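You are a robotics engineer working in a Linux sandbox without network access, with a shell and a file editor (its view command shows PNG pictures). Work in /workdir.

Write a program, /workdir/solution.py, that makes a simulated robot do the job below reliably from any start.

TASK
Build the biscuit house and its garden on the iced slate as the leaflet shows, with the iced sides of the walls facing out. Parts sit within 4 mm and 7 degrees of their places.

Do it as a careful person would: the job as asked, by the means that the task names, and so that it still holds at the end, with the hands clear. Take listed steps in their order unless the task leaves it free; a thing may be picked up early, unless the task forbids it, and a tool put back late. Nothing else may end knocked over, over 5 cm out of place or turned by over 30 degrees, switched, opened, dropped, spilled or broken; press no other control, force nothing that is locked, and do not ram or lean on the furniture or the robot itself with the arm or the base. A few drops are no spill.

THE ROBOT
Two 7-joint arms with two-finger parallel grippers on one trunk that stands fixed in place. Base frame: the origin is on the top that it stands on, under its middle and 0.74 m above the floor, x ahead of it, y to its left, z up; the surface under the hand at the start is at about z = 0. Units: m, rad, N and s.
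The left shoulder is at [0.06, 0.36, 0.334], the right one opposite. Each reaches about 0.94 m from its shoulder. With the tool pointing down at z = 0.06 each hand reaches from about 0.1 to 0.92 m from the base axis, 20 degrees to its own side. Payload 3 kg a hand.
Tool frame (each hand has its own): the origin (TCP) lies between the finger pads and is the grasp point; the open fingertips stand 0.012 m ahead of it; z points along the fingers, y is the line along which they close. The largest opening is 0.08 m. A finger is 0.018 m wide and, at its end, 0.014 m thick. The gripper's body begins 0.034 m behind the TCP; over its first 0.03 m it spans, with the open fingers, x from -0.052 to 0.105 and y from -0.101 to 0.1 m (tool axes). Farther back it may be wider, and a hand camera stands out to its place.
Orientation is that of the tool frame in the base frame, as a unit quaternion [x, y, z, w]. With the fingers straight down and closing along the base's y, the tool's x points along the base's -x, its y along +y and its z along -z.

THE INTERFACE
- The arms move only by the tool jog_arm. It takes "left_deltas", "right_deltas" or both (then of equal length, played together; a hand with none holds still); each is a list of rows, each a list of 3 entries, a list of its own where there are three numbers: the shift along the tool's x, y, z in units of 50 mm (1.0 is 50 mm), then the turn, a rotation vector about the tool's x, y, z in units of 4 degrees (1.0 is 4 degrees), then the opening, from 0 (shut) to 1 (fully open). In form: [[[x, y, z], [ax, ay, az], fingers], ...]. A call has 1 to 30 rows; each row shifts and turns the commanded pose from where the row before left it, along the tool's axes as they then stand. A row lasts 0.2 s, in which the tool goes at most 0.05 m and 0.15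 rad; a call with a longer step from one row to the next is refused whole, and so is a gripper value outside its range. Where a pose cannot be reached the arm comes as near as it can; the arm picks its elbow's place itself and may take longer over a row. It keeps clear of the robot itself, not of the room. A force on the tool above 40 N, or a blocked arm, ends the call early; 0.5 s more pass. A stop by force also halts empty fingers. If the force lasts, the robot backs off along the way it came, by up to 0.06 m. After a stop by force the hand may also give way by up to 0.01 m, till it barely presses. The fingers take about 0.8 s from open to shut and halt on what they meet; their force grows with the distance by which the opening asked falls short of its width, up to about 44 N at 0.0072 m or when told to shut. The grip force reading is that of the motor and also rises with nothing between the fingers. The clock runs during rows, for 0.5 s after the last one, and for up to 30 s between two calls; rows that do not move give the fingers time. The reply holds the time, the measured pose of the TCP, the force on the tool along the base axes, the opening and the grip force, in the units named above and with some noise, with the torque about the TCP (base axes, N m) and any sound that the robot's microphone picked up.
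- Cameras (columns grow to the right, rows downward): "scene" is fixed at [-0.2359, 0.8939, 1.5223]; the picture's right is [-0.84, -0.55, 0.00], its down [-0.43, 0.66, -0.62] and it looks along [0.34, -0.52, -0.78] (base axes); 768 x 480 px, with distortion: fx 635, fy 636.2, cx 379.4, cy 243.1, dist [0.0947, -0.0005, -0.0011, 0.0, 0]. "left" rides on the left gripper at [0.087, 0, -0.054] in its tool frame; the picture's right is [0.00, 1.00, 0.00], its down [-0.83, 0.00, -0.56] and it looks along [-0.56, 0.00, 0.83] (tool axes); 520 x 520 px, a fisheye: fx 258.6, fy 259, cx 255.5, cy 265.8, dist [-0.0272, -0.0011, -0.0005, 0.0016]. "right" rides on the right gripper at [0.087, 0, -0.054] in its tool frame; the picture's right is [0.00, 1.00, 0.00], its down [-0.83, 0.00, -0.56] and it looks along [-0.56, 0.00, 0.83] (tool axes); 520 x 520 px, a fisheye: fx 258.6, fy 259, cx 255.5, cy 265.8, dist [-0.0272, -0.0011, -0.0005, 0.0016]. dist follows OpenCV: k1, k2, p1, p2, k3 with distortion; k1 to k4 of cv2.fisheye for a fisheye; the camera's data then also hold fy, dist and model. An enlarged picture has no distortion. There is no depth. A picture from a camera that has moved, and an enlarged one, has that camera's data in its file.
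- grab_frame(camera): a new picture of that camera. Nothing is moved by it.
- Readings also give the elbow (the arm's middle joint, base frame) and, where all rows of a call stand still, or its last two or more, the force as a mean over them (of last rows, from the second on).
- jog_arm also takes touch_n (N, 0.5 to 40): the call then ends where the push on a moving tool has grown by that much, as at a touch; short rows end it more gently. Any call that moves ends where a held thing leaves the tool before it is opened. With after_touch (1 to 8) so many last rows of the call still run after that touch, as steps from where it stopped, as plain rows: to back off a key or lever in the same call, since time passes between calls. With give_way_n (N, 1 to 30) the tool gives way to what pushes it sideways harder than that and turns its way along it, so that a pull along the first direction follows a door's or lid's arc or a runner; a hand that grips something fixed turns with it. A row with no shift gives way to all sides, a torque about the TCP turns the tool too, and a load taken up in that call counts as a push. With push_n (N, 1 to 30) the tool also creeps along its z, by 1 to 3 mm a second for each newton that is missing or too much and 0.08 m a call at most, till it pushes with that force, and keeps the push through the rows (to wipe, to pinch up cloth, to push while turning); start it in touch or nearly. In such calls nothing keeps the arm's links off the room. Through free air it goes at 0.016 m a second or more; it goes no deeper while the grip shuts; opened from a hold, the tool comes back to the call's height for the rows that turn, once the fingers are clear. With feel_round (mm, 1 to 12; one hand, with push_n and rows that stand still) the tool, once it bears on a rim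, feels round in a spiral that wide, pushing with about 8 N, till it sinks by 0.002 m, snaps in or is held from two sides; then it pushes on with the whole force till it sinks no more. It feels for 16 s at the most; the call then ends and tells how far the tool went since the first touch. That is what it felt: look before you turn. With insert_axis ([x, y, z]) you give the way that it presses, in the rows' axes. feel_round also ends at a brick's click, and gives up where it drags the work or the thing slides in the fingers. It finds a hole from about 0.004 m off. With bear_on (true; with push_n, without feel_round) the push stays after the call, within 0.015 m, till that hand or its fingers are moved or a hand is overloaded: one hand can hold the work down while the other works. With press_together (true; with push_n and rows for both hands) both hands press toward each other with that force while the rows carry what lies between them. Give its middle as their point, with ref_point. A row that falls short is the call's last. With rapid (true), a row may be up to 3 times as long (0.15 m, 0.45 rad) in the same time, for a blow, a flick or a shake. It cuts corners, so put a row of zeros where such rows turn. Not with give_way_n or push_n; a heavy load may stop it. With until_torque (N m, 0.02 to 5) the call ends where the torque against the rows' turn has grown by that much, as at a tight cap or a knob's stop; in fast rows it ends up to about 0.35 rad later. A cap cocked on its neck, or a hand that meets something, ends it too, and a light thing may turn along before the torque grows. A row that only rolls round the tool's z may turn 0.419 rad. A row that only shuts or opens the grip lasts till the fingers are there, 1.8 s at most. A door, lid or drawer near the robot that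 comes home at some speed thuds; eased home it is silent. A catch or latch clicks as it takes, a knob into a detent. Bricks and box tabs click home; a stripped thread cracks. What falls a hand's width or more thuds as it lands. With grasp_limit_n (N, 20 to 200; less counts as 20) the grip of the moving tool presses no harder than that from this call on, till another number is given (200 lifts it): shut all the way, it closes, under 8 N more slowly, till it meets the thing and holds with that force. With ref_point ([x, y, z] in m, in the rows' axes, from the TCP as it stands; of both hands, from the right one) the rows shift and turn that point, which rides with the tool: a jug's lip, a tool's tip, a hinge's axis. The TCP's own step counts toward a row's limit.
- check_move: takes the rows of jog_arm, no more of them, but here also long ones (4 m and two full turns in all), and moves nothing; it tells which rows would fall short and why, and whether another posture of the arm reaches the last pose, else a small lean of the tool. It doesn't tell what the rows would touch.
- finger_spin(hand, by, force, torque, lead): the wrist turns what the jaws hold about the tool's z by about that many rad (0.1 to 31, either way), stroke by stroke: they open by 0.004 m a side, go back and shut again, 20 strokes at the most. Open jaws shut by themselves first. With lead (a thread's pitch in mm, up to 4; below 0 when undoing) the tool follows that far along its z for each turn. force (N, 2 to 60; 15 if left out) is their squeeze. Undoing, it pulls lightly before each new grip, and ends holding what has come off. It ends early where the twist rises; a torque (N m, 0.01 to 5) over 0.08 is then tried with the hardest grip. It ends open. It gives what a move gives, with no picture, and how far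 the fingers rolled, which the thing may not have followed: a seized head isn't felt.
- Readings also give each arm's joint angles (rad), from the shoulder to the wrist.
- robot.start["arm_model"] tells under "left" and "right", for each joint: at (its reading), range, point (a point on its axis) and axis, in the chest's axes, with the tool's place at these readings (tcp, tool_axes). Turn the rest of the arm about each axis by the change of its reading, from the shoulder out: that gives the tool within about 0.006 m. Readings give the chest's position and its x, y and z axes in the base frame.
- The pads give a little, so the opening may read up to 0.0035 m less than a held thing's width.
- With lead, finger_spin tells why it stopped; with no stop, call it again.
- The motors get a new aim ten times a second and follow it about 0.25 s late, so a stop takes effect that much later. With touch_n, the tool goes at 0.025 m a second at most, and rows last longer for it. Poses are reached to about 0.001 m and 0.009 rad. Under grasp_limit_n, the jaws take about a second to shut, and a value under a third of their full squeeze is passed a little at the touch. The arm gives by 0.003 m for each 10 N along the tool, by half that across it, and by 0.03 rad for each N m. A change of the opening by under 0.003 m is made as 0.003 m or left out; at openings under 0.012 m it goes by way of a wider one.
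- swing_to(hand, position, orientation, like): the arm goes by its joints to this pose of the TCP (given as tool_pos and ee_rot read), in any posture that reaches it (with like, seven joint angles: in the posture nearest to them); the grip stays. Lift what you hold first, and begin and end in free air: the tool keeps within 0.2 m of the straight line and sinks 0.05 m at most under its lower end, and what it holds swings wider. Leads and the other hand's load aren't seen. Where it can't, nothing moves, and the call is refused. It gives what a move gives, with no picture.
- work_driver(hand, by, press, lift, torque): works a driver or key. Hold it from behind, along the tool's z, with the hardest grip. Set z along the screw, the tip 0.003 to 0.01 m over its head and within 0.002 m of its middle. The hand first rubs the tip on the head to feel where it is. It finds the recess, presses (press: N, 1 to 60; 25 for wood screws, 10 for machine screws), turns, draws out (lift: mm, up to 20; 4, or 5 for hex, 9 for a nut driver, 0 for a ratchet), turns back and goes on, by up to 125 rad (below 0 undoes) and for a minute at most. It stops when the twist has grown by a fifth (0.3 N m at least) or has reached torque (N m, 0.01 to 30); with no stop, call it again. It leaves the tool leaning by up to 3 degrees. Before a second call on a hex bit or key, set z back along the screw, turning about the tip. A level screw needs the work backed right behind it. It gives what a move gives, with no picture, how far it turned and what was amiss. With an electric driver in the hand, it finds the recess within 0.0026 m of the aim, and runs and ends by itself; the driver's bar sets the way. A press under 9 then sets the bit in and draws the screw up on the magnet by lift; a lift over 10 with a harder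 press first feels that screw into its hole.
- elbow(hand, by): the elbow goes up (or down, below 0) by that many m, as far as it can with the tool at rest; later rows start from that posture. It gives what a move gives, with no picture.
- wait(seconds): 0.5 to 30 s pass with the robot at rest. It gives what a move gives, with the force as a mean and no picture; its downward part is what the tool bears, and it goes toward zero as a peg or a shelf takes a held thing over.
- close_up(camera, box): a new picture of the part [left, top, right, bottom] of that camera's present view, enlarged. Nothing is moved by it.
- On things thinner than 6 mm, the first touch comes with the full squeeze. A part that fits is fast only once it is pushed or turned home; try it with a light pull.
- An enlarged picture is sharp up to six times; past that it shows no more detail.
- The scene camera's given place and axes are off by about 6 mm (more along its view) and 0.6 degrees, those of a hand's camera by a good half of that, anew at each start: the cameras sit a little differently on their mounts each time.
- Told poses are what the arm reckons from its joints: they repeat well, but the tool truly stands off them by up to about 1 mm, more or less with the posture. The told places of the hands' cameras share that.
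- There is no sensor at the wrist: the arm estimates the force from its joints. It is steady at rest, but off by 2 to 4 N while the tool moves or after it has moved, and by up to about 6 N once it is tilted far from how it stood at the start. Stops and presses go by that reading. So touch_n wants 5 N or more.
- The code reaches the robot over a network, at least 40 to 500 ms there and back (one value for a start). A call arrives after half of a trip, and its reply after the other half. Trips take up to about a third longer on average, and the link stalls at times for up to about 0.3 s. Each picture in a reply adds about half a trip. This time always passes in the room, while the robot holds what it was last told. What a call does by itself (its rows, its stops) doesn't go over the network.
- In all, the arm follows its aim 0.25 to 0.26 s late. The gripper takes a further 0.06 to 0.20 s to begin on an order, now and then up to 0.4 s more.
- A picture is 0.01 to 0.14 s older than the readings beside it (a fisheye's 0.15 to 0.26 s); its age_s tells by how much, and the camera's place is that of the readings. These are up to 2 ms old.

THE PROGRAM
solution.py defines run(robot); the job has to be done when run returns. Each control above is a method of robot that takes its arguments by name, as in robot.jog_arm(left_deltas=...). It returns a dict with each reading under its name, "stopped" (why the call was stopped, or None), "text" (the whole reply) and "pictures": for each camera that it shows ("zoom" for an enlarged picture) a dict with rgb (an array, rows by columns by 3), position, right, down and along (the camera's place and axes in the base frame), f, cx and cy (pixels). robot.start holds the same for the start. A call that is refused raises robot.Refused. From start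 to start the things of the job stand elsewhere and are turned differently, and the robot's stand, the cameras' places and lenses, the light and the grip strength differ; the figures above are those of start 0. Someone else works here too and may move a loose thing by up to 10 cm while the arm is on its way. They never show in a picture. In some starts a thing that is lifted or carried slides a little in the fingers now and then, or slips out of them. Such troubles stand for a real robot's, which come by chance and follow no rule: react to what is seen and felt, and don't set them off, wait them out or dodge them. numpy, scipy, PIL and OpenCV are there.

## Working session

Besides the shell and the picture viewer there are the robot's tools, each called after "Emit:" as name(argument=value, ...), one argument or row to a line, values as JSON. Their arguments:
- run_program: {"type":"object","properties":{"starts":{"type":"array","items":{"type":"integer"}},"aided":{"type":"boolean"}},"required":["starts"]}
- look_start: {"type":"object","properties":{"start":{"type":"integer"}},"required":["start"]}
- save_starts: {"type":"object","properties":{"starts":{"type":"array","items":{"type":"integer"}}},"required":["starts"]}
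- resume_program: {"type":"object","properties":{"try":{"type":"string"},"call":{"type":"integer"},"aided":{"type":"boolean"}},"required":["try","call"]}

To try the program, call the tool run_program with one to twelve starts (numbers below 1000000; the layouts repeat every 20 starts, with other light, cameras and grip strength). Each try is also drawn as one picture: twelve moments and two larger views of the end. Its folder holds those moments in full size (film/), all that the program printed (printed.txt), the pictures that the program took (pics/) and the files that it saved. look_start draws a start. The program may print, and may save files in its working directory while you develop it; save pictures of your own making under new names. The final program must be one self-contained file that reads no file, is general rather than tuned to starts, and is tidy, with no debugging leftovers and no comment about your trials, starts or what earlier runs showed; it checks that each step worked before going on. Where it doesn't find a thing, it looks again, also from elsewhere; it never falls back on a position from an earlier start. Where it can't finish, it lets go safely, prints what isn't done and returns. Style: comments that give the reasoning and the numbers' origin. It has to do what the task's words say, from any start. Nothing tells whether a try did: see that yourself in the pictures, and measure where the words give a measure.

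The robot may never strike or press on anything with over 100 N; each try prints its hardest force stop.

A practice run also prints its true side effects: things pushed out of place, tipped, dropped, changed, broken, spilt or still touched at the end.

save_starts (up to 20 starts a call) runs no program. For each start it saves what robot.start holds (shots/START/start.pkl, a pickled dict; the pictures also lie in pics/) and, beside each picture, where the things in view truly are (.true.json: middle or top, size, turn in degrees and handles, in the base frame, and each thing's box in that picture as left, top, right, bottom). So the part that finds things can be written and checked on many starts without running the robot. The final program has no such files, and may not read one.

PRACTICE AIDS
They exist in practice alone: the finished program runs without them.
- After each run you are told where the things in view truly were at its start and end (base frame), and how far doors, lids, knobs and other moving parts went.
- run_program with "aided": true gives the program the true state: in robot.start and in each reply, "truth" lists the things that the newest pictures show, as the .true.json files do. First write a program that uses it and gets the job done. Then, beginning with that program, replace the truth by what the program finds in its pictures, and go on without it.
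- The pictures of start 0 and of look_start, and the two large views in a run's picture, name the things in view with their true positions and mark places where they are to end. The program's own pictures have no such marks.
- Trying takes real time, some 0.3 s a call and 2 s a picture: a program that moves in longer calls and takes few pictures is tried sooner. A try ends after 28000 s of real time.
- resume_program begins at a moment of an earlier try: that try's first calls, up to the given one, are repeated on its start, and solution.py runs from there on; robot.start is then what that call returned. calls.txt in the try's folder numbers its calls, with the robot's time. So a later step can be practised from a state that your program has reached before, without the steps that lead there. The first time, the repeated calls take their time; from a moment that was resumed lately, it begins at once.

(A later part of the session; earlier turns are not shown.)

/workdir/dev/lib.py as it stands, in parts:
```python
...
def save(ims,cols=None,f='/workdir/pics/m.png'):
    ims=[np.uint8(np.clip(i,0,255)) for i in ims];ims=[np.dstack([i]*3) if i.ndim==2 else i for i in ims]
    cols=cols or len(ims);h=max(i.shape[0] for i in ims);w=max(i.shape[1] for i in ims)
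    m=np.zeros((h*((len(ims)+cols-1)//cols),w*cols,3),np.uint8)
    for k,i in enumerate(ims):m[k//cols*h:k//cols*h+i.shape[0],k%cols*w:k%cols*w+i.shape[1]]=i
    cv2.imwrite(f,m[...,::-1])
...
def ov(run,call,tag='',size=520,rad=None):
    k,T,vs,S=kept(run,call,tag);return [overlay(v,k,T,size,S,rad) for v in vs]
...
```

```bash
cd /workdir; cat src/k_building.py; cat dev/hooks.py dev/lib.py dev/mk.sh dev/lg.py
```

```text
# ---------------------------------------------------------------- building

TOLERANCE = 0.0032, radians(5.5)    # the task's 4 mm and 7 degrees, less what measuring may be off by
SEATED = 0.003, radians(4)          # a part is let go only this near the end of its way
MENDABLE = 0.008, radians(31)       # a part this near its place is set right without lifting it out
# After a jam the aim is varied by about half the play of a groove, along the slate's axes.
RETRIES = [(0, 0), (0, 0), (0.0007, 0.0007), (-0.0007, -0.0007)]
AWKWARD = 4.5       # the cost of a plan with several clearances near their least
SPARE_MOVES = 24    # for staging, mending and mishaps; more than a good run ever needs


def deviation(kind, pose, goal):
    """How far a part's middle is from where it should be, and by what angle it is turned from that."""
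    length = norm(apply(pose, kind.middle) - apply(goal, kind.middle))
    if kind.is_round:
        return length, math.acos(min(1.0, pose[:3, 2] @ goal[:3, 2]))
    return length, min(apart(pose, goal @ turn(angle * Z))[1] for angle in kind.turns)


class Builder:
    def __init__(self, robot):
        by_hand = {}
        for hand in HANDS:
            by_hand[hand] = Arm(hand, robot, by_hand)
        self.arms = list(by_hand.values())
        self.scene = Scene(self.arms)
        self.pilot = Pilot(self.scene)
        self.lookout = Lookout(self.arms, self.pilot)
        self.steps = leaflet()
        self.places = [place for step in self.steps for place in step]
        self.mishaps = Trouble, robot.Refused
        self.taken_from = None      # for the part in a hand: the arm's postures, its pose and the grasp then
        self.must_review = self.must_survey = False

    def holder(self):
        return next((arm for arm in self.arms if arm.load), None)

    def prepare(self):
        self.lookout.survey(self.places, [view for arm in self.arms for view in self.lookout.calibrate(arm)])

    def build(self):
        """Fills the places in their order. What is built is measured again after a step of several
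        parts and before any mending; after a mishap the other parts are looked for anew, too."""
        for _ in range(len(self.places) + SPARE_MOVES):
            try:
                if self.must_review:
                    self.review()
                empty = [place for place in self.places if not place.part]
                if self.must_survey and empty and not self.holder():
                    self.lookout.survey(empty)
                    self.must_survey = False
                place = next((place for place in self.places if not place.is_done), None)
                if not place:
                    return
                self.fill(place)
                step = next(step for step in self.steps if place in step)
                self.must_review = place.part and (not place.is_done or len(step) > 1 and place is step[-1])
            except self.mishaps as mishap:
                print("Looking again: %s." % mishap)
                note("TROUBLE", mishap)
                self.must_review = self.must_survey = True

    def errors(self, part, place):
        return deviation(part.kind, part.pose, self.scene.slate @ place.pose)

    def plan(self, part, way, failures=()):
        return plan_move(self.scene, self.arms, part, [self.scene.slate @ pose for pose in way], failures)

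    def fill(self, place):
        """Makes one move towards filling this place."""
        holder = self.holder()
        parts = [holder.load] if holder else [part for part in self.scene.parts if not part.place]
        parts = [part for part in parts if part.kind is place.kind]
        if holder and (place.part or not parts or len(place.failures) % 2 == 0):
            return self.put_back()      # a second failure calls for a new grasp
        if place.part:
            return self.mend(place.part, place)
        if not parts:
            raise Trouble("no %s was found" % place.kind.name)
        for part in parts:
            if not holder and is_within(self.errors(part, place), MENDABLE):
                return self.judge(part, place)
        plans = [(plan, part) for part in parts if (plan := self.plan(part, place.way, place.failures))]
        plan, part = min(plans, key=lambda choice: choice[0].cost, default=(None, parts[0]))
        if not holder and (not plan or plan.cost > AWKWARD) and self.ease(part, place, plan):
            return
        if not plan:
            if not holder:
                raise Trouble("no grasp suits the %s" % place.kind.name)
            return self.put_back()
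        note("PLAN", part.kind.name, plan.arm.hand, round(plan.cost, 2), show(plan.grasp))
        if holder or self.grip(plan, part):
            place.failures.append((plan.arm, plan.grasp))       # it counts as one until it has worked
            self.carry(plan)
            self.put(plan, place, place.way)
            place.failures.pop()

    def mend(self, part, place):
        """Takes a part that sits a little off, lifts it by 2 mm and sets it right."""
        way = [raised(place.pose, 0.002)] * 2 + [place.pose]
        plan = self.plan(part, way)
        note("MEND", part.kind.name, np.round(self.errors(part, place), 4), plan and (plan.arm.hand, round(plan.cost, 2), show(plan.grasp)))
        place.mendings += 1 if plan else 2
        if not plan:
            self.judge(part, place)
        elif self.grip(plan, part):
            self.put(plan, place, way)

    def ease(self, part, place, awkward_plan):
        """Prepares a part that no grasp brings to its place, or only an awkward one: it is set down
        elsewhere, a neighbour is taken out of the way, or it is drawn into the open. Tells whether
        one of these was tried."""
        scene = self.scene

        def is_easier():
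            plan = self.plan(part, place.way)
            return plan and (not awkward_plan or plan.cost < awkward_plan.cost - 1)

        if not awkward_plan and self.stage(part, is_easier):
            return True
        neighbours = sorted((p for p in scene.parts if p.kind.is_loose and not p.place and p is not part
                             and norm(p.middle - part.middle) < 0.15 + part.kind.radius),
                            key=lambda p: norm(p.middle - part.middle))
        for neighbour in neighbours:
            scene.parts.remove(neighbour)
            is_in_the_way = is_easier()
            scene.parts.append(neighbour)
            if is_in_the_way and self.stage(neighbour, is_easier):
                return True
        place.drags += 1
        if part.kind in STARS and place.drags <= (3 if awkward_plan else 6) and self.drag(part):
            return True
        # It may take more than one neighbour to make room.
        return not awkward_plan and any(self.stage(p, lambda: norm(p.middle - part.middle) > 0.2) for p in neighbours)

    def stage(self, part, is_helpful):
        """Moves a part to a free spot, upright or as it lies, if there is one where that helps."""
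        scene, kind, start = self.scene, part.kind, part.pose
        lowest = apply(start, kind.mesh.points)[:, 2].min()
        stances = [np.eye(4)] * (kind.is_loose or kind in (ROOF, ROLL))
        stances += [turn(a * Z) @ shift(*-start[:3, 3]) @ raised(start, start[2, 3] - lowest)
                    for a in around(6) if kind.is_round and not part.is_upright]
        for spot, stance in itertools.product(scene.free_spots(part)[:4], stances):
            stop = shift(*spot) @ stance
            plan = self.plan(part, [inv(scene.slate) @ raised(stop, height) for height in (0.015, 0.006, 0.001)])
            scene.lay(part, stop)
            helps, part.pose = plan and plan.cost < AWKWARD and is_helpful(), start
            if helps:
                note("STAGE", kind.name, plan.arm.hand, round(plan.cost, 2), np.round(spot, 3), show(plan.grasp))
                if self.grip(plan, part):
                    self.lift(plan.arm)
                    self.set_down(plan.putting, plan.arm.kinematics.forward(plan.putting[-1])[0][0])
                return True
        return False

    def drag(self, part):
        """Draws a star into the open with one fingertip; tells whether there was a way to try that."""
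        plan, step = plan_drag(self.scene, self.arms, part)
        if not plan:
            return False
        note("DRAG", part.kind.name, plan.arm.hand, round(plan.cost, 2), step.round(3), show(part.pose @ plan.grasp))
        arm = plan.arm
        self.approach(plan, part, raised(part.pose @ plan.grasp, APPROACH))
        tool = part.pose @ plan.grasp
        self.descend(arm, raised(tool, 0.008), part)
        arm.move(raised(tool, -0.004), pace=CREEP, guard=GUARD)
        note(" touch", show(inv(shift(*tool[:3, 3])) @ shift(*arm.pose[:3, 3])))
        pressed = raised(arm.pose, -0.0012)     # about 5 N, by the arm's give
        arm.move(pressed, shift(*step) @ pressed, pace=SLOW, guard=3 * GUARD)
        part.pose = shift(*arm.pose[:2, 3] - pressed[:2, 3]) @ part.pose
        arm.move(raised(arm.pose, APPROACH))
        self.must_survey = True
        return True

    def approach(self, plan, part, tool):
        """Brings the hand to this pose over the part, and measures the part from there."""
        is_there, plan.arm.opening = self.pilot.visit(plan.arm, plan.taking), plan.opening
        if not (is_there and (plan.arm.move(tool) or plan.arm.move(tool, pace=SLOW, guard=GUARD))):
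            self.scene.dead_ends.append((plan.arm, tool))
            raise Trouble("the way to the %s is blocked" % part.kind.name)
        if not self.lookout.confirm(plan.arm, part):
            raise Trouble("the %s is no longer where it was seen" % part.kind.name)

    def descend(self, arm, tool, part):
        """The last of the way to a part. The force reading may jump by itself, but not twice at one spot."""
        if not any(arm.move(tool, pace=SLOW, guard=GUARD) or apart(arm.pose, tool)[0] < 0.002 for _ in range(2)):
            self.scene.dead_ends.append((arm, tool))
            arm.move(backed_off(arm.pose, APPROACH))
            raise Trouble("the hand met something on its way to the %s" % part.kind.name)

    def grip(self, plan, part):
        """Closes the fingers on the part. Gives False if it lies so differently that the plan is void."""
        arm, planned, name = plan.arm, part.pose, part.kind.name
        self.approach(plan, part, backed_off(part.pose @ plan.grasp, APPROACH))
        tool = part.pose @ plan.grasp
        if part.kind.is_round and part.is_upright:      # its own turn doesn't matter
            tool = shift(*part.pose[:3, 3] - planned[:3, 3]) @ planned @ plan.grasp
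        solids = self.scene.solids(without=part).grown(-0.001)      # measuring again shifts it by about that
        if not is_within(apart(tool, planned @ plan.grasp), (0.006, radians(8))) \
                or np.isinf(crowding([tool], arm.opening, solids, part.solids)):
            return False
        arm.move(backed_off(tool, 0.025))
        arm.settle(backed_off(tool, 0.025), 0.0007)
        self.descend(arm, tool, part)
        if part.kind.is_fragile:
            arm.pinch(plan.width)
        else:
            arm.set_fingers(0)
        note(" grip", round(arm.gap, 4), plan.width, show(inv(tool) @ arm.pose))
        if not 0.8 * plan.width - 0.003 < arm.gap < plan.width + 0.004 or arm.squeeze < PINCH_FORCE:
            self.let_go(arm, plan.opening)
            raise Trouble("the fingers did not get hold of the %s" % name)
        arm.load, arm.grasp, arm.held_gap = part, inv(part.pose) @ arm.pose, arm.gap
        self.taken_from = plan.taking, part.pose, arm.grasp
        self.scene.parts.remove(part)
        if part.place:
            part.place.part, part.place = None, None
        return True

    def lift(self, arm):
        """Draws the part slowly out of its rack, and takes it up to the top of the hand's way down."""
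        top = arm.kinematics.forward(self.taken_from[0][0])[0][0]
        if arm.pose[2, 3] < top[2, 3] - 0.025:
            arm.move(raised(arm.pose, 0.02), pace=SLOW)
            arm.move(raised(arm.pose, top[2, 3] - arm.pose[2, 3]))

    def carry(self, plan):
        self.lift(plan.arm)
        if not self.pilot.visit(plan.arm, plan.putting):
            raise Trouble("the way to the slate is blocked")

    def let_go(self, arm, opening):
        arm.load = None
        arm.set_fingers(max(opening, 0.016))
        arm.move(backed_off(arm.pose, 0.025), pace=SLOW)
        arm.move(backed_off(arm.pose, APPROACH - 0.025))

    def put_back(self):
        """Returns the part in the hand to where it was taken. The hand finds its old pose more exactly
        than a picture tells the grasp, so that only counts where the part has clearly slid."""
        postures, pose, grasp = self.taken_from
        if not is_within(apart(grasp, self.holder().grasp), (0.004, radians(4))):
            grasp = self.holder().grasp
        self.set_down(postures, raised(pose @ grasp, 0.001))

    def set_down(self, postures, tool):
        """Sets the part in the hand down on the bench, or into its rack, at this pose of the tool."""
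        arm = self.holder()
        part = arm.load
        note("SET DOWN", part.kind.name)
        if not self.pilot.visit(arm, postures):
            raise Trouble("the way to the bench is blocked")
        arm.move(raised(tool, 0.025))
        arm.settle(raised(tool, 0.025))
        if not arm.move(tool, pace=CREEP, guard=GUARD) and not part.kind.is_loose:
            arm.feel_in()
        self.scene.lay(part, arm.pose @ inv(arm.grasp))
        self.scene.parts.append(part)
        self.let_go(arm, arm.gap + 2 * RELEASE_ROOM + 0.002)

    def put(self, plan, place, way):
        """Lowers the part in the hand along this way, lets it go at its end and looks at it there."""
        arm, part, scene = plan.arm, plan.arm.load, self.scene
        kind = part.kind
        planned = arm.kinematics.forward(plan.putting[-1])[0][0]

        def tool_at(pose):
            return min((scene.slate @ pose @ turn(angle * Z) @ arm.grasp for angle in kind.turns),
                       key=lambda tool: apart(tool, planned)[1])

        def is_at(pose, limits):
            return is_within(apart(arm.pose, tool_at(pose)), limits)

        def bring(*poses, pace=SLOW):
            """A part that sits far otherwise than planned would take the hand among the other things."""
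            if not is_within(apart(tool_at(end), planned), (0.025, radians(20))) \
                    or np.isinf(crowding([backed_off(tool_at(end), 0.002)], arm.gap + 0.002, scene.solids())):
                raise Trouble("the %s has shifted in the fingers" % kind.name)
            return arm.move(*map(tool_at, poses), pace=pace, guard=None if pace == FAST else GUARD)

        *upper, hover, mouth, end = way
        self.lookout.post_watcher(arm, Part(kind, scene.slate @ place.pose), np.r_[[arm.joints], plan.putting])
        self.lookout.gauge(arm, is_known=False)
< truncated lines 285-358 >
...      try:
            if self.holder():
                self.put_back()
            for arm in self.arms:
                self.pilot.go(arm, PARKING[0])
        except self.mishaps as mishap:
            print("While clearing away: %s." % mishap)
        for place in self.places:
            if not place.part:
                print("Not done: the %s is not in its place." % place.kind.name)
            elif not is_within(errors := self.errors(place.part, place), TOLERANCE):
                print("In doubt: the %s seems %.1f mm and %.0f degrees off."
                      % (place.kind.name, 1000 * errors[0], math.degrees(errors[1])))


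def run(robot):
    builder = Builder(robot)
    try:
        builder.prepare()
        builder.build()
    except builder.mishaps as mishap:
        print("Stopped: %s." % mishap)
    builder.finish()


# ---- development hooks
import pickle,time,traceback,os
np.set_printoptions(precision=4,suppress=True,linewidth=200)
LOG=open('log.txt','w');CALLS=[0];T0=time.time();CLOCK=[0]
os.makedirs('k',exist_ok=True)
TROUBLES=[0]
def note(*w):
    TROUBLES[0]+=w[0]=='TROUBLE'
    print('%4d'%CALLS[0],*w,file=LOG,flush=True)
def show(T): return '['+' '.join('%.1f'%v for v in np.r_[T[:3,3]*1000,np.degrees(rotvec_of(T))])+']'
def freeze(v): return {k:x for k,x in v.__dict__.items() if k not in('open_pixels','colour_odds')}|{'lens':v.lens.__dict__,'eye':{k:x for k,x in v.eye.__dict__.items() if k!='lens'},'robot_bodies':v.robot_bodies.__dict__,'rgb':cv2.imencode('.png',v.rgb)[1]}
def keep(tag,kind,pose,views,solids):
    pickle.dump((tag,kind.name,pose,[freeze(v) for v in views],solids.__dict__),open('k/%04d_%s_%s.pkl'%(CALLS[0],tag,kind.name.replace(' ','')),'wb'))
TRACE=open('trace.txt','w')
USUAL=('head pan','clock','left_','right_','chest','stops so far','left joints allow','right joints allow')
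CAP=[7500];MAXT=[4]
class Cap(BaseException): pass
_call=Arm.call
def call(self,control,**a):
    CALLS[0]+=1
    if time.time()-T0>CAP[0] or TROUBLES[0]>MAXT[0]: raise Cap()
    try: r=_call(self,control,**a)
    except Trouble:
        note('SLIP at',control,self.hand,show(self.pose),'other',show(self.other.pose),'clock',CLOCK[0]);raise
    CLOCK[0]=r.get('clock',CLOCK[0])
    odd=[l for l in r['text'].splitlines() if not l.startswith(USUAL)]
    print(CALLS[0],CLOCK[0],round(time.time()-T0),control,self.hand,show(self.pose),self.joints,a.get('like') and np.array(a['like']),self.gap,r.get(self.hand+'_ft_force'),odd if control not in('close_up','grab_frame') else '',file=TRACE,flush=True)
    if control not in('close_up','grab_frame','check_move') and odd: note('   !!',control,self.hand,' | '.join(odd)[:330],'F',r.get(self.hand+'_ft_force'),'gap',self.gap)
    return r
Arm.call=call
_read=Scene.read_bench
def read_bench(self,views):
    keep('survey',WALL,self.slate,views,self.part_solids());_read(self,views)
Scene.read_bench=read_bench
def all_places(b): return b.places
def dump_state(b):
    s=b.scene;P=all_places(b)
    pickle.dump(dict(eyes=[(a.eye.correction,a.eye.white) for a in b.arms],slate=s.slate,boards=s.boards,racks=s.racks.__dict__,room=s.room.__dict__,area=s.area,joints=[a.joints for a in b.arms],
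        parts=[(p.kind.name,p.pose,P.index(p.place) if p.place in P else None) for p in s.parts],done=[p.part is not None for p in P]),open('k/%04d_state.pkl'%CALLS[0],'wb'))
def load_state(b,f):
    d=pickle.load(open(f,'rb'));s=b.scene;P=all_places(b);K={p.kind.name:p.kind for p in P}
    for a,e in zip(b.arms,d['eyes']):a.eye.correction,a.eye.white=e
    s.slate,s.boards,s.area=d['slate'],d['boards'],d['area'];s.racks=Solids();s.racks.__dict__.update(d['racks']);s.room=Solids();s.room.__dict__.update(d['room'])
    s.parts=[]
    for p,x in zip(P,d['done']):p.part=x or None
    for n,T,i in d['parts']:
        p=Part(K[n],T);s.parts.append(p)
        if i is not None:p.place=P[i];P[i].part=p;P[i].is_done=True
    return d
_fill=Builder.fill
def fill(self,place):
    dump_state(self);note('== FILL',place.kind.name,'clock',CLOCK[0],'real',round(time.time()-T0));return _fill(self,place)
Builder.fill=fill
def layout(robot):
    return min(range(20),key=lambda n:norm(np.subtract(pickle.load(open('/workdir/shots/%d/start.pkl'%n,'rb'))['left_tool_pos'],robot.start['left_tool_pos'])))
_run=run
def run(robot):
    note('cwd',os.getcwd(),'layout',int(os.getcwd().split('start')[-1].split('_')[0])%20)
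    try:_run(robot)
    except Cap: note('CAP');print('dev cap')
    except Exception: note(traceback.format_exc());print(traceback.format_exc()[-600:])
    note('END real',round(time.time()-T0),'cpu',round(time.process_time()),'MB',__import__('resource').getrusage(0).ru_maxrss//1000)
import glob,pickle,json,os,sys,time,types
import numpy as np
np.set_printoptions(precision=4,suppress=True,linewidth=170)
for _f in sorted(glob.glob('/workdir/src/*.py')): exec(compile(open(_f).read(),_f,'exec'),globals())
def start_of(n): return pickle.load(open(f'/workdir/shots/{n%20}/start.pkl','rb'))
def truth(n):
    al={}
    for f in glob.glob(f'/workdir/shots/{n%20}/pics/*.true.json'):
        for x in json.load(open(f))['things']: al[(x['name'],tuple(x['centre']))]=x
    return list(al.values())
def thaw(d,eye):
    v=View.__new__(View);v.__dict__.update(d);l=Lens.__new__(Lens);l.__dict__.update(d['lens']);v.lens=l
    b=Solids();b.__dict__.update(d['robot_bodies']);v.robot_bodies=b;v.eye=eye;return v
def load_survey(d):
    eyes={};out=[]
    for h,t,v in pickle.load(open(d+'/views.pkl','rb')):
        if h not in eyes:
            e=Eye.__new__(Eye);e.mount=inv(v['tool'])@v['told'];e.correction=np.eye(4);e.white=np.ones(3,np.float32);eyes[h]=e
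        w=thaw(v,eyes[h]);w.lens.centre=w.lens.centre+(0 if w.lens.bend is None else np.array(FISHEYE_OFFSET));w.tag=t;w.hand=h;out.append(w)
    return out,eyes
SURVEYS=sorted(glob.glob('/workdir/runs/009_start*')+glob.glob('/workdir/runs/010_start*'))
def num(d): return int(d.split('start')[-1].split('_')[0].split('/')[0])
def save(ims,cols=None,f='/workdir/pics/m.png'):
    ims=[np.uint8(np.clip(i,0,255)) for i in ims];ims=[np.dstack([i]*3) if i.ndim==2 else i for i in ims]
    cols=cols or len(ims);h=max(i.shape[0] for i in ims);w=max(i.shape[1] for i in ims)
    m=np.zeros((h*((len(ims)+cols-1)//cols),w*cols,3),np.uint8)
    for k,i in enumerate(ims):m[k//cols*h:k//cols*h+i.shape[0],k%cols*w:k%cols*w+i.shape[1]]=i
    cv2.imwrite(f,m[...,::-1])
def six(T): return np.r_[T[:3,3]*1000,np.degrees(rotvec_of(T))].round(2)
KINDS={'door gable':DOOR_GABLE,'round window gable':WINDOW_GABLE,'biscuit wall':WALL,'biscuit roof':ROOF,'wafer roll':ROLL,'chocolate stick':STICK,'large star biscuit':STARS[0],'medium star biscuit':STARS[1],'small star biscuit':STARS[2],'tiny star biscuit':STARS[3],'meringue tip':TIP,'sugar snowman':SNOWMAN,'biscuit fence':FENCE}
def true_parts(n):
    out=[]
    for x in truth(n):
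        if x['name'] in KINDS:
            k=KINDS[x['name']];y=radians(x['yaw']+(90 if k is ROLL else 0));z=x['centre'][2]-x['size'][2]/2
            out.append((k,planar(*x['centre'][:2],z,y),x))
    return out
def calibrated(d):
    f=d+'/cal.pkl';vs,eyes=load_survey(d)
    if not os.path.exists(f):
        r={}
        for h in HANDS:
            mine=[v for v in vs if v.hand==h]
            s=calibrate(eyes[h],[v for v in mine if v.tag in('mid','calz','b0','b1','b3')],spot_slate(mine[0]));r[h]=(eyes[h].correction,s)
        pickle.dump(r,open(f,'wb'))
    r=pickle.load(open(f,'rb'))
    for h in HANDS:
        eyes[h].correction=r[h][0];g=np.array([(x,y,ICING_TOP) for x in np.arange(.03,.06,.004) for y in np.arange(-.03,.08,.004)])
        eyes[h].white=white_of([v for v in vs if v.hand==h and v.tag=='calz'],r[h][1])
    return vs,eyes,r['left'][1]
def mask(v,k,T):
    m=np.zeros(v.rgb.shape[:2],np.uint8)
    for f in k.mesh.faces: cv2.fillPoly(m,[np.int32(v.project(apply(T,f))*8)],1,shift=3)
    return m

PAL={'biscuit':(200,80,0),'wafer':(255,255,0),'chocolate':(120,0,200),'green':(0,220,0),'meringue':(0,255,255),'sugar':(255,255,255),'red':(255,0,0),'board':(110,110,110),'table':(60,60,60)}
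def classes(v): return sum(v.likeness(k)[...,None]*np.float32(c) for k,c in PAL.items())

def overlay(v,k,T,size=260,solids=Solids(),rad=None):
    c=v.project(apply(T,k.middle));r=(rad or k.radius*1.25)/v.pixel_size(apply(T,k.middle));sc=size/(2*r)
    M=np.float32([[sc,0,size/2-sc*c[0]],[0,sc,size/2-sc*c[1]]]);im=cv2.warpAffine(v.rgb,M,(size,size),flags=cv2.INTER_CUBIC)
    m=match_part(k,T,v,.001,solids);P=outline(k,T,v)[0]
    for p in v.project(apply(T,P)): cv2.circle(im,tuple(np.int32((M@np.r_[p,1])*8).tolist()),6,(0,0,255),-1,shift=3)
    for p,e in zip((m.pixels+m.peaks[:,None]*m.normals)[m.found],m.misses(T)): cv2.circle(im,tuple(np.int32((M@np.r_[p,1])*8).tolist()),6,(0,255,0) if abs(e)<2.5 else (255,0,0),-1,shift=3)
    return im[::-1,::-1].copy()

class FakeRobot:
    def __init__(s,n): s.start=start_of(n)
def true_scene(n):
    T={x['name']:x for x in truth(n)};sc=Scene([])
    g=T['door gable'];s=T['chocolate stick'];sl=T['iced slate']
    G=planar(*g['centre'][:2],0,radians(g['yaw']+90));S=planar(*s['centre'][:2],0,radians(s['yaw']+90))
    sc.boards=[G@shift(-.036,-.052),S@shift(-.1,.095)];sc.slate=planar(*sl['centre'][:2],0,radians(sl['yaw']))
    sc.room=furniture(max(b[0,3] for b in sc.boards)+.14,-.58 if g['centre'][1]<.33 else -.53 if n==15 else -.48)+box(1.2,1.2,(-.1,0))
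    for k,P,x in true_parts(n):
        if k is ROOF:P[2,3]=.018
        if k is TIP and x['tilt']>45:P=shift(*x['centre'])@turn(-1.02*Z)@ALONG_X@shift(*-k.middle)
        sc.parts.append(Part(k,P));sc.racks+=k.rack.at(P)
    have=[p.kind for p in sc.parts]
    for k,P in((TIP,S@shift(-.09,0,.01)),(SNOWMAN,G@shift(-.135,-.13,.01)),(STARS[3],S@shift(-.18,0,.01))):
        if k not in have and sc.part_solids().distance(P[:3,3]+.005*Z)>.02:sc.parts.append(Part(k,P))
    return sc

ALLK={k.name:k for k in KINDS.values()}
def kept(run,call,tag=''):
    f=sorted(glob.glob('/workdir/runs/%s*/k/%04d_%s*.pkl'%(run,call,tag)))[0]
    tag,name,pose,vs,sol=pickle.load(open(f,'rb'));out=[]
    for d in vs:
        e=Eye.__new__(Eye);e.__dict__.update(d['eye']);v=thaw(d,e);v.rgb=cv2.imdecode(d['rgb'],1);out.append(v)
    S=Solids();S.__dict__.update(sol);return ALLK[name],pose,out,S
def dots(im,M,px,col,r=6):
    for p in px:
        if abs(p).max()<3000: cv2.circle(im,tuple(np.int32((M@np.r_[p,1])*8).tolist()),r,col,-1,shift=3)
def rect(half,z,mid=(0,0),n=40):
    t=np.linspace(-1,1,n);o=np.ones(n);return np.c_[np.r_[np.c_[t,o],np.c_[t,-o],np.c_[o,t],np.c_[-o,t]]*half+mid,np.full(4*n,z)]
def crop(v,c,rad,size):
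    p=v.project(c);r=rad/v.pixel_size(c);sc=size/(2*r);M=np.float32([[sc,0,size/2-sc*p[0]],[0,sc,size/2-sc*p[1]]])
    return cv2.warpAffine(v.rgb,M,(size,size),flags=cv2.INTER_CUBIC),M
def ov(run,call,tag='',size=520,rad=None):
    k,T,vs,S=kept(run,call,tag);return [overlay(v,k,T,size,S,rad) for v in vs]
def ovs(run,call,slate=None,tag='',size=520,rad=None):
    k,T,vs,S=kept(run,call,tag);out=[]
    for v in vs:
        im=overlay(v,k,T,size,S,rad)[::-1,::-1].copy()
        if slate is not None:
            _,M=crop(v,apply(T,k.middle),rad or k.radius*1.25,size)
            m=match_slate(v,slate,.0007,S.only(S.poses[:,2,3]>.03)+k.solids.at(T));P=apply(slate,slate_edges(apply(inv(slate),v.position))[0])
            dots(im,M,v.project(P),(255,0,255));e=np.abs(m.misses(slate))<2;mp=(m.pixels+m.peaks[:,None]*m.normals)[m.found];dots(im,M,mp[e],(0,255,255));dots(im,M,mp[~e],(255,128,0))
        out.append(im[::-1,::-1])
    return out
def state(run,call=None):
    fs=sorted(glob.glob('/workdir/runs/%s*/k/*_state.pkl'%run));f=fs[-1] if call is None else [x for x in fs if int(x.split('/')[-1][:4])<=call][-1]
    return pickle.load(open(f,'rb'))
class KinRobot:
    class Refused(Exception): pass
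    def __init__(s,n): s.start=start_of(n);s.swings=[]
def builder(run,call,n=None):
    d=state(run,call);b=Builder(KinRobot(num(run) if n is None else n));s=b.scene;P=[p for st in b.steps for p in st];K={p.kind.name:p.kind for p in P}
    for a,e,q in zip(b.arms,d['eyes'],d['joints']):a.eye.correction,a.eye.white=e;a.joints=q;a.pose=a.kinematics.forward(q)[0][0]
    s.slate,s.boards,s.area=d['slate'],d['boards'],d['area'];s.racks=Solids();s.racks.__dict__.update(d['racks']);s.room=Solids();s.room.__dict__.update(d['room'])
    for p,x in zip(P,d['done']):p.part=x or None
    for nm,T,i in d['parts']:
        p=Part(K[nm],T);s.parts.append(p)
        if i is not None:p.place=P[i];P[i].part=p;P[i].is_done=True
    return b,P
def swing_stats(a,q0,q1):
    Q=np.linspace(q0,q1,25);t,sp=a.kinematics.forward(Q);o=a.other.bodies()
    skin=COARSE_BODY_SKIN@np.swapaxes(t[:,:3,:3],1,2)+t[:,None,:3,3]
    def c(S): return min(S.distance(skin).min(),(S.distance(sp[:,MOVING_LINKS])-RADII[MOVING_LINKS]).min())
    p=t[:,:3,3];return np.array([c(o),c(MAST),a.kinematics.self_clearance(t,sp).min(),norm(p-np.linspace(p[0],p[-1],25),axis=1).max(),min(p[0,2],p[-1,2])-p[:,2].min(),a.kinematics.slack(q1),np.abs(q1-q0).max()])
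import re
def at_call(run,call):
    """Builder with the scene of the last fill and the joints at this call."""
    b,P=builder(run,call);A={a.hand:a for a in b.arms}
    for l in open('/workdir/runs/%s/trace.txt'%run):
        w=l.split()
        if int(w[0])>call:break
        a=A[w[4]];a.joints=np.array(re.findall(r'\[([^\]]*)\]',l)[1].split(),float);a.pose=a.kinematics.forward(a.joints)[0][0]
    return b,P
def parts_of(arm,q,S):
    t,sp=arm.kinematics.forward(q);skin=COARSE_BODY_SKIN@np.swapaxes(t[:,:3,:3],1,2)+t[:,None,:3,3]
    return np.round([S.distance(skin).min(),(S.distance(sp[:,MOVING_LINKS])-RADII[MOVING_LINKS]).min()],3)
cd /workdir && cat src/*.py dev/hooks.py $1 > solution.py && python -c "import ast;ast.parse(open('solution.py').read())" && python -m pyflakes solution.py 2>/dev/null | grep -v redefinition | head
import sys,re,glob
f=glob.glob('/workdir/runs/%s_start%s/log.txt'%tuple(sys.argv[1].split(':')))[0]
a,b=(int(x) for x in sys.argv[2:4]) if len(sys.argv)>3 else (0,99999)
drop=sys.argv[4] if len(sys.argv)>4 else ' fit |  slate |icing|felt|^ *\\d+ stopped'
last=None;n=0
for l in open(f):
    m=re.match(r' *(\d+) ',l)
    if m and not a<=int(m[1])<=b: continue
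    if re.search(drop,l): continue
    if '!!' in l:
        l=re.sub(r'head pan, ?tilt: \[.*?\]( \| )?','',l)
        l=re.sub(r"(left|right) joints allow a turn about the tool's z of: \[.*?\]( \| )?",'',l)
        if re.search(r'(left|right) +F ',l): continue
        l=re.sub(r'; the commanded pose.*?(?= F |$)','',l).replace('the force on the tool changed by as much as was asked','touch').replace('jog_arm ','')
        l=re.sub(r'stopped in (row \d+) \(\w+ hand\)',r'\1',l)
    l=re.sub(r' +',' ',l.rstrip()).replace(', ',',').replace('-0.0,','0,').replace('0.0,','0,')
    k=l.split(' ',2)[-1] if l.startswith(' ') else l.split(' ',1)[-1]
    if k==last: n+=1;continue
    if n: print('   x%d'%(n+1))
    last=k;n=0;print(l[:230])
```

```bash
cd /workdir; sed -n 280,365p src/k_building.py; cat src/f_slate.py
```

```text
            return arm.move(*map(tool_at, poses), pace=pace, guard=None if pace == FAST else GUARD)

        *upper, hover, mouth, end = way
        self.lookout.post_watcher(arm, Part(kind, scene.slate @ place.pose), np.r_[[arm.joints], plan.putting])
        self.lookout.gauge(arm, is_known=False)
        if arm.pose[2, 3] > tool_at(way[0])[2, 3] + 0.02 and not bring(raised(way[0], 0.015), pace=FAST):
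            raise Trouble("the way down to the slate is blocked")
        for pose in upper:
            bring(pose)
        for offset in RETRIES:
            for _ in range(3):
                bring(hover)
                views = self.lookout.gauge(arm)
                if is_at(hover, (0.002, radians(2))):
                    break
            aim = shift(*offset) @ self.stick_offset(place, views)
            bring(aim @ mouth)
            arm.settle(tool_at(aim @ mouth))
            bring(aim @ blend(mouth, end, min(1, 0.010 / apart(mouth, end)[0])), end, pace=CREEP)
            if place.is_slot and arm.pose[2, 3] > tool_at(end)[2, 3] + 0.003:
                arm.feel_in()
            self.lookout.gauge(arm)
            note(" seated", kind.name, show(inv(tool_at(end) @ inv(arm.grasp)) @ part.pose))
            if is_within(deviation(kind, part.pose, scene.slate @ end), SEATED):
                break
            arm.move(raised(arm.pose, mouth[2, 3] - (inv(scene.slate) @ part.pose)[2, 3]), pace=SLOW)
        else:
            raise Trouble("the %s does not go into its place" % kind.name)
        if not place.is_slot and not is_at(end, (0.001, radians(1.5))):
            arm.move(tool_at(end), pace=CREEP, guard=GUARD)
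        part.pose = scene.slate @ place.pose @ inv(end) @ inv(scene.slate) @ arm.pose @ inv(arm.grasp)
        scene.parts.append(part)
        self.let_go(arm, arm.gap + 2 * RELEASE_ROOM + 0.002)
        if not self.lookout.inspect(arm, part, place):
            raise Trouble("the %s did not stay in its place" % kind.name)
        self.judge(part, place)

    def stick_offset(self, place, views):
        """For a part of the tree: how far the stick's top leans off the socket, in the slate's frame."""
        stick = self.scene.trunk()
        if not (stick and place.is_in_tree):
            return np.eye(4)
        solids = self.scene.part_solids(stick) + self.holder().load.solids + SLATE_SOLIDS.at(self.scene.slate)
        upright = self.scene.slate @ shift(*SOCKET, SEAT)
        pose, agreed = refine(STICK, upright, views, [0.0003, 0.0003, 0.0003, 0.03, 0.03, 1e-6], solids,
                              frame=upright @ shift(z=0.006))
        keep("stick", STICK, pose, views, solids)
        top = apply(inv(upright) @ pose, (STICK_TOP - SEAT) * Z)
        note(" stick", round(agreed, 2), (1000 * top).round(1))
        return shift(*top[:2])

    def judge(self, part, place):
        """Counts a place as done if its part sits well, or if it sits near and mending has been tried enough."""
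        errors = self.errors(part, place)
        place.part, part.place = (part, place) if is_within(errors, MENDABLE) else (None, None)
        place.is_done = is_within(errors, MENDABLE if place.mendings > 1 else TOLERANCE)
        note(" JUDGE", part.kind.name, show(inv(self.scene.slate @ place.pose) @ part.pose), np.round(errors, 4), place.is_done)

    def review(self):
        """Measures all that is built from several sides, and opens the places again where it is amiss.
        Walls under a roof and the lower parts of the tree can't be seen, but they can't have been
        moved either."""
        if self.holder():
            self.pilot.go(self.holder(), PARKING[0])
        views = self.lookout.slate_views()
        built = [place for place in self.places if place.part]
        for i, place in enumerate(built):
            if any(p.is_in_tree and place.is_in_tree or (p.kind, place.kind) == (ROOF, WALL) for p in built[i + 1:]):
                continue
            if self.lookout.remeasure(place.part, place, views):
                self.judge(place.part, place)
            else:
                self.scene.parts.remove(place.part)
                place.part, place.is_done, self.must_survey = None, False, True
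        self.must_review = False

    def finish(self):
        """Lets go of what is still held, takes the hands away and tells what is amiss."""
        try:
            if self.holder():
                self.put_back()
            for arm in self.arms:
                self.pilot.go(arm, PARKING[0])
        except self.mishaps as mishap:
            print("While clearing away: %s." % mishap)
        for place in self.places:

# ---------------------------------------------------------------- fitting models to edges

def edge_normals(view, points, tangents, outward):
    """The pixels of edge points, and the edge's outward normals in the picture."""
    pixels = view.project(points)
    normals = unit(view.project(points + 1e-4 * tangents) - pixels)[:, ::-1] * [1, -1]
    return pixels, normals * np.sign(((view.project(points + 1e-4 * outward) - pixels) * normals).sum(1))[:, None]


def profiles(view, image, points, tangents, outward, reach):
    """The image across each edge point, from inside to outside, averaged a little along the edge.
    Gives the points' pixels, their normals, the offsets along those, and the values there."""
    pixels, normals = edge_normals(view, points, tangents, outward)
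    along = normals[:, ::-1] * [1, -1]
    offsets = np.arange(-math.ceil(reach) - 3, math.ceil(reach) + 3.1, 0.5)
    spots = (pixels[:, None, None] + offsets[:, None, None] * normals[:, None, None]
             + np.arange(-2, 3)[:, None] * along[:, None, None])
    return pixels, normals, offsets, sample(image, spots).mean(2)


def slope(values):
    """The rise over 1.5 px along each profile."""
    kernel = np.float32([[-1, -2, -2, 0, 2, 2, 1]]) / 5
    return cv2.filter2D(values, -1, kernel, borderType=cv2.BORDER_REPLICATE)


class Matches:
    """The edge points of a model that one view has in sight, and where it shows them.

    For each point: its place in the model, its pixel and normal at the pose looked at, and the
    strength of the edge at the offsets along that normal, in units of the least that counts.
    The match is the best peak within `reach` pixels, where near ones are preferred.
    """

    def __init__(self, view, pose, points, pixels, normals, offsets, strength, reach):
        self.view, self.points, self.pixels, self.normals = view, points, pixels, normals
        self.offsets, self.strength = offsets, strength
        middle = strength[:, 1:-1]
        is_peak = (middle >= strength[:, :-2]) & (middle > strength[:, 2:]) & (np.abs(offsets[1:-1]) <= reach)
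        rated = is_peak * middle * np.exp(-0.5 * (offsets[1:-1] / reach) ** 2)
        rows, best = np.arange(len(rated)), rated.argmax(1)
        a, b, c = (strength[rows, best + i] for i in range(3))
        self.found = rated[rows, best] > 1
        self.peaks = offsets[best + 1] + 0.25 * np.clip((a - c) / np.minimum(a - 2 * b + c, -1e-9), -1, 1)
        size = norm(apply(pose, points) - view.position, axis=1) / view.lens.focal[0]
        # An edge is good to 0.3 px and the models to 0.25 mm; wide searches are trusted less.
        self.spread = np.sqrt(0.3 ** 2 + (0.00025 / size) ** 2 + (reach / 6) ** 2)

    def offsets_at(self, pose):
        return ((self.view.project(apply(pose, self.points)) - self.pixels) * self.normals).sum(1)

    def misses(self, pose):
        """How far off the model is at this pose, in units of the expected spread."""
        return ((self.offsets_at(pose) - self.peaks) / self.spread)[self.found]


def best_guess(matches, poses, spreads):
    """The numbers for which the models' `poses` lie on the most edges. Random trials that narrow
    down, unlike a descent, don't get caught on a neighbouring edge."""
    chance, guess = np.random.default_rng(0), np.zeros(len(spreads))
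    slopes = [np.array([m.offsets_at(poses(0.1 * step)[i]) - m.offsets_at(poses(0 * step)[i])
                        for step in np.diag(spreads)]) * 10 for i, m in enumerate(matches)]
    for width, blur in ((1.3, 7), (0.7, 5), (0.35, 3), (0.15, 1)):
        trials = np.r_[[guess], guess + width * chance.normal(size=(1500, len(spreads)))]
        scores = -2 * (trials ** 2).sum(1)
        for m, rates in zip(matches, slopes):
            votes = maximum_filter1d(np.maximum(m.strength, 0) / (np.abs(m.strength) + 2), blur)
            columns = np.rint(2 * (trials @ rates - m.offsets[0])).astype(int).clip(0, len(m.offsets) - 1)
            scores += votes[np.arange(len(votes)), columns].sum(1)
        guess = trials[scores.argmax()]
    return guess * spreads


def softened(misses):
    """Residuals whose squares add up to Cauchy's loss, so that wrong matches count little.
    Neighbouring edge points err together: about four of them are worth one measurement."""
    return 0.5 * np.sign(misses) * np.sqrt(np.log1p(misses ** 2))


def solve(residuals, spreads, start):
    """The numbers that make the residuals least, each held near zero by its expected spread."""
    return spreads * least_squares(lambda u: np.r_[residuals(u * spreads), u], start / spreads,
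                                   method="lm", xtol=1e-3, ftol=1e-4, max_nfev=25 * len(spreads)).x


# ---------------------------------------------------------------- the slate and the cameras' calibration

CELL = 0.003
BENCH = np.stack(np.meshgrid(np.arange(0.05, 0.62, CELL), np.arange(-0.64, 0.66, CELL), [0.0],
                             indexing="ij"), -1)[:, :, 0]      # where the hands can work on the table


def from_above(view, image, height):
    """An image of the view laid on the bench at this height, and where that holds."""
    pixels = view.project(BENCH + height * Z)
    return sample(image, pixels), view.is_open(pixels)


def within(x, y, half, grow=0.0, middle=(0, 0)):
    return (np.abs(x - middle[0]) < half[0] + grow) & (np.abs(y - middle[1]) < half[1] + grow)


def match_pattern(image, pattern, turns, radius):
    """For each spot of the bench, how well a pattern of weights fits the image, and at which turn."""
    half = int(radius / CELL)
    u, v = np.mgrid[-half:half + 1, -half:half + 1] * CELL
    padded = cv2.copyMakeBorder(np.float32(image), half, half, half, half, cv2.BORDER_CONSTANT)
    best, yaws = np.full(image.shape, -np.inf), np.zeros(image.shape)
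    for yaw in turns:
        c, s = math.cos(yaw), math.sin(yaw)
        scores = cv2.matchTemplate(padded, np.float32(pattern(c * u + s * v, c * v - s * u)), cv2.TM_CCORR)
        best, yaws = np.maximum(best, scores), np.where(scores > best, yaw, yaws)
    return best, yaws


def best_spot(scores, yaws):
    cell = np.unravel_index(scores.argmax(), scores.shape)
    return planar(*BENCH[cell], yaws[cell])


def slate_pattern(x, y):
    """White icing, a darker band round it, and the house's dark groove, which tells the ends apart."""
    groove = within(x, y, FLOOR_HALF, 0.007, HOUSE) & ~within(x, y, FLOOR_HALF, 0.001, HOUSE)
    icing = within(x, y, ICING_HALF) & ~groove
    band = within(x, y, ICING_HALF, 0.012) & ~within(x, y, ICING_HALF)
    return icing / icing.sum() - 0.7 * band / band.sum() - 0.3 * groove / groove.sum()


def spot_slate(view):
    """The slate's rough pose. Blue light sets the icing off from all the wood."""
    blue, seen = from_above(view, np.float32(view.rgb[..., 2]), ICING_TOP)
    blue = np.where(seen, blue / np.percentile(blue[seen], 95), 0.7)
    return best_spot(*match_pattern(np.minimum(blue, 1) - 0.7, slate_pattern, around(120), 0.18))


def slate_edges(eye):
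    """The slate's edges as seen from a point in its frame: points, tangents, outward directions
    and the sign of the step in brightness. A side of slate or icing that faces the eye ends at
    its foot; grooves and sockets show by the shade in them, which begins a little under their
    rounded rims. The heights come from one joint fit to pictures from all sides."""
    rectangles = [((0, 0), ICING_HALF, 0.0142, 0.0146, -1, 0.005), ((0, 0), SLATE_HALF, 0, SLATE_TOP, 1, 0.005),
                  (HOUSE, FLOOR_HALF, 0.0244, 0.0244, -1, 0.003)]
    rectangles += [(slot, FENCE_SLOT_HALF, 0.0219, 0.0219, 1, 0.003) for slot in FENCE_SLOTS]
    rows = []
    for centre, half, foot, top, step, spacing in rectangles:
        for outward in (X, Y, -X, -Y):
            tangent = np.cross(Z, outward)
            middle, length = np.r_[centre, 0] + np.r_[half, 0] * outward, np.abs(tangent[:2]) @ half - spacing
            middle += (foot if (eye - middle) @ outward > 0 else top) * Z
            rows += [np.r_[middle + s * tangent, tangent, outward, step]
                     for s in np.linspace(-length, length, int(2 * length / spacing) + 1)]
    for centre, radius, height in ((SOCKET, SOCKET_BORE, 0.0263), (RING, RING_BORE, 0.0202)):
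        rows += [np.r_[np.r_[centre, height] + radius * outward, np.cross(Z, outward), outward, 1]
                 for outward in map(level, around(20))]
    return np.split(np.array(rows), [3, 6, 9], 1)


def match_slate(view, slate, reach, solids):
    """Looks for the slate's edges within `reach` (m) of where they should be."""
    points, tangents, outward, step = slate_edges(apply(inv(slate), view.position))
    R = slate[:3, :3].T
    reach = max(1.5, reach / view.pixel_size(slate[:3, 3]))
    pixels, normals, offsets, values = profiles(view, view.rgb.mean(2, dtype=np.float32), apply(slate, points),
                                                tangents @ R, outward @ R, reach)
    seen = view.sees(apply(slate, points), solids)
    return Matches(view, slate, points[seen], pixels[seen], normals[seen], offsets,
                   (slope(values) * step)[seen] / 5, reach)


def agreement(matches, pose):
    """The share of the edge points in sight that the pictures show where this pose puts them."""
    hits = sum((np.abs(m.misses(pose)) < 2).sum() for m in matches)
    return hits / max(sum(len(m.points) for m in matches), 12)


def fit_slate(view, slate, solids):
    """The slate's pose as this one view shows it, and how well it agrees. Height and tilt give a
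    little, since each posture of the arm has its own error of up to 1 mm."""
    spreads = np.array([0.004, 0.004, 0.001, radians(0.15), radians(0.15), radians(1)])
    six = best_guess([match_slate(view, slate, 0.01, solids)], lambda six: [slate @ nudge(six)], spreads)
    for reach in (0.0015, 0.001, 0.0008):
        matches = match_slate(view, slate @ nudge(six), reach, solids)
        six = solve(lambda six: softened(matches.misses(slate @ nudge(six))), spreads, six)
    return slate @ nudge(six), agreement([matches], slate @ nudge(six))


def calibrate(eye, views, slate):
    """Finds the camera's true place on the hand, at which all views agree on the slate's pose;
    gives that pose. The robot's data allow for about 3.5 mm and 0.35 degrees."""
    spreads = np.array([0.003] * 3 + [radians(0.4)] * 3 + [0.02, 0.02, 0.0003, 1e-6, 1e-6, radians(5)])

    def residuals(numbers):
        eye.correction = nudge(numbers[:6])
        return np.concatenate([softened(m.misses(slate @ nudge(numbers[6:])) / 2) for m in matches])

    pose, numbers = slate, 0 * spreads
    for reach in (0.012, 0.007, 0.004, 0.002, 0.0015):
        matches = [match_slate(view, pose, reach, Solids()) for view in views]
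        numbers = solve(residuals, spreads, numbers)
        eye.correction, pose = nudge(numbers[:6]), slate @ nudge(numbers[6:])
    return pose


def white_of(views, slate):
    """The icing's colour. Where the picture is burnt out, its shaded parts still give the hue."""
    spots = apply(slate, np.stack(np.meshgrid(np.linspace(-0.12, 0.12, 120), np.linspace(-0.09, 0.09, 90),
                                              [ICING_TOP]), -1).reshape(-1, 3))
    colours = np.concatenate([sample(np.float32(v.rgb), v.project(spots[v.sees(spots)])) for v in views])
    green = np.median(colours[:, 1])
    unburnt = colours[(colours.max(1) < 245) & (colours[:, 1] > 0.6 * green)]
    return np.float32(green * np.median(unburnt / unburnt[:, 1:2], 0))
```

```bash
cd /workdir; export OMP_NUM_THREADS=1; python dev/lg.py 023:66 245 300; ls runs/023_start66/k | sed -n 25,60p | tr '\n' ' '; cat > /tmp/a.py <<'E'
import sys;sys.path.insert(0,'/workdir/dev')
from lib import *
ims=[]
for c in (269,282): ims+=ov('023_start66',c,'gauge',size=500)
save(ims,2)
E
python /tmp/a.py
```

```text
 254 remeasure round window gable 0.95 [0.1 -0.7 -0.8 -0.1 -0.1 -0.0]
 254 JUDGE round window gable [0.1 -0.7 -0.8 -0.1 -0.1 -0.0] [0.001 0.0027] True
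 254 remeasure door gable 0.96 [0.1 0.1 -0.9 0.1 0.0 -0.3]
 254 JUDGE door gable [0.1 0.1 -0.9 0.1 0.0 -0.3] [0.0009 0.0047] True
 254 loose 0.8 0.84 [2.1 -4.4 -0.4 -4.9 0.1 -0.5]
 254 remeasure wall 0.8 [-0.4 -0.2 -0.6 -0.1 0.1 -0.6]
 254 JUDGE wall [-0.4 -0.2 -0.6 -0.1 0.1 -0.6] [0.0007 0.01 ] True
 254 loose 0.68 0.8 [2.9 -4.1 -0.3 -5.3 -0.1 0.0]
 254 remeasure wall 0.68 [0.0 -0.2 -0.3 -0.9 -0.2 0.0]
 254 JUDGE wall [0.0 -0.2 -0.3 -0.9 -0.2 0.0] [0.0004 0.0158] True
 254 == FILL roof clock 514.9 real 1317
 254 PLAN roof right 0.37 [0.9 -0.0 22.4 -0.0 -165.0 -0.0]
 257 confirm roof 0.78 1.0 [-2.0 -0.6 1.7 -0.2 0.9 -0.1]
 262 grip 0.0162 0.018 [0.5 0.5 -0.3 -0.1 0.0 -0.1]
 266 watcher True [25.9 151.1 166.3 0.0 0.0 0.0]
 269 held [(400,0.86),(292,0.73),(126,0.52)] [-1.0,0.3,-0.2,0.1,0.1,-0.1,-3.7,1.3,4.4,-0.5,-4.2,-0.8]
 269 held [(400,0.84),(275,0.55),(109,0.59)] [-1.1,0.2,-0.5,0,0,0,-3.0,1.4,1.1,-0.5,4.0,-0.4]
 273 held [(266,0.9),(292,0.54),(206,0.8)] [-1.0,0.1,-0.5,-0.2,-0.2,0.1,0.6,0.2,-1.3,0.2,-0.5,0.4]
 273 held [(265,0.91),(295,0.48),(206,0.8)] [-1.0,0.1,-0.3,-0.1,-0.1,0,0.8,0.4,-1.6,0.3,-0.6,0.4]
 276 held [(266,0.91),(284,0.5),(206,0.77)] [-0.9,0.2,0.2,0,0,0,0,0,0,0.2,-1.4,0.4]
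 276 held [(266,0.91),(296,0.52),(206,0.77)] [-0.9,0.2,0.1,0,0,0,-0.1,0,0,0.3,-1.4,0.2]
   x2
 282 held [(250,0.88),(273,0.54),(202,0.67)] [-0.5,0.1,0.2,-0.1,0.2,0,0.1,0.2,0.5,-0.1,-2.0,-0.2]
 282 held [(253,0.88),(273,0.56),(198,0.69)] [-0.5,0,0.1,0,0.1,0,-0.7,0.4,1.9,0,-4.5,-0.1]
 282 held [(253,0.88),(273,0.56),(198,0.69)] [-0.5,0,0.1,0,0.1,0,-0.8,0.4,-1.1,0,1.5,-0.1]
 282 seated roof [0.9 0.1 -0.6 -0.3 -2.1 0.1]
 288 loose 0.18 0.27 [-5.7 2.0 6.5 -0.0 4.8 0.4]
 288 remeasure roof 0.18 [-1.1 -0.8 3.3 -0.3 -0.1 6.8]
 288 TROUBLE the roof did not stay in its place
0222_gauge_wall.pkl 0225_gauge_wall.pkl 0230_gauge_wall.pkl 0235_remeasure-88_wall.pkl 0254_remeasure-42_doorgable.pkl 0254_remeasure-42_roundwindowgable.pkl 0254_remeasure-88_wall.pkl 0254_remeasure4_wall.pkl 0254_state.pkl 0257_confirm_roof.pkl 0269_gauge_roof.pkl 0273_gauge_roof.pkl 0276_gauge_roof.pkl 0282_gauge_roof.pkl 0288_remeasure-10_roof.pkl 0306_remeasure-42_doorgable.pkl 0306_remeasure-42_roundwindowgable.pkl 0306_remeasure-88_wall.pkl 0306_remeasure4_wall.pkl 0338_survey_wall.pkl 0370_state.pkl 0383_remeasure-42_doorgable.pkl 0383_remeasure-42_roundwindowgable.pkl 0383_remeasure-88_wall.pkl 0383_remeasure4_wall.pkl 0383_state.pkl 0388_confirm_wall.pkl 0396_gauge_wall.pkl 0399_gauge_wall.pkl 0402_gauge_wall.pkl 0405_gauge_wall.pkl 0411_gauge_wall.pkl 0416_remeasure4_wall.pkl 0416_state.pkl 0422_confirm_roof.pkl 0435_gauge_roof.pkl 
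```

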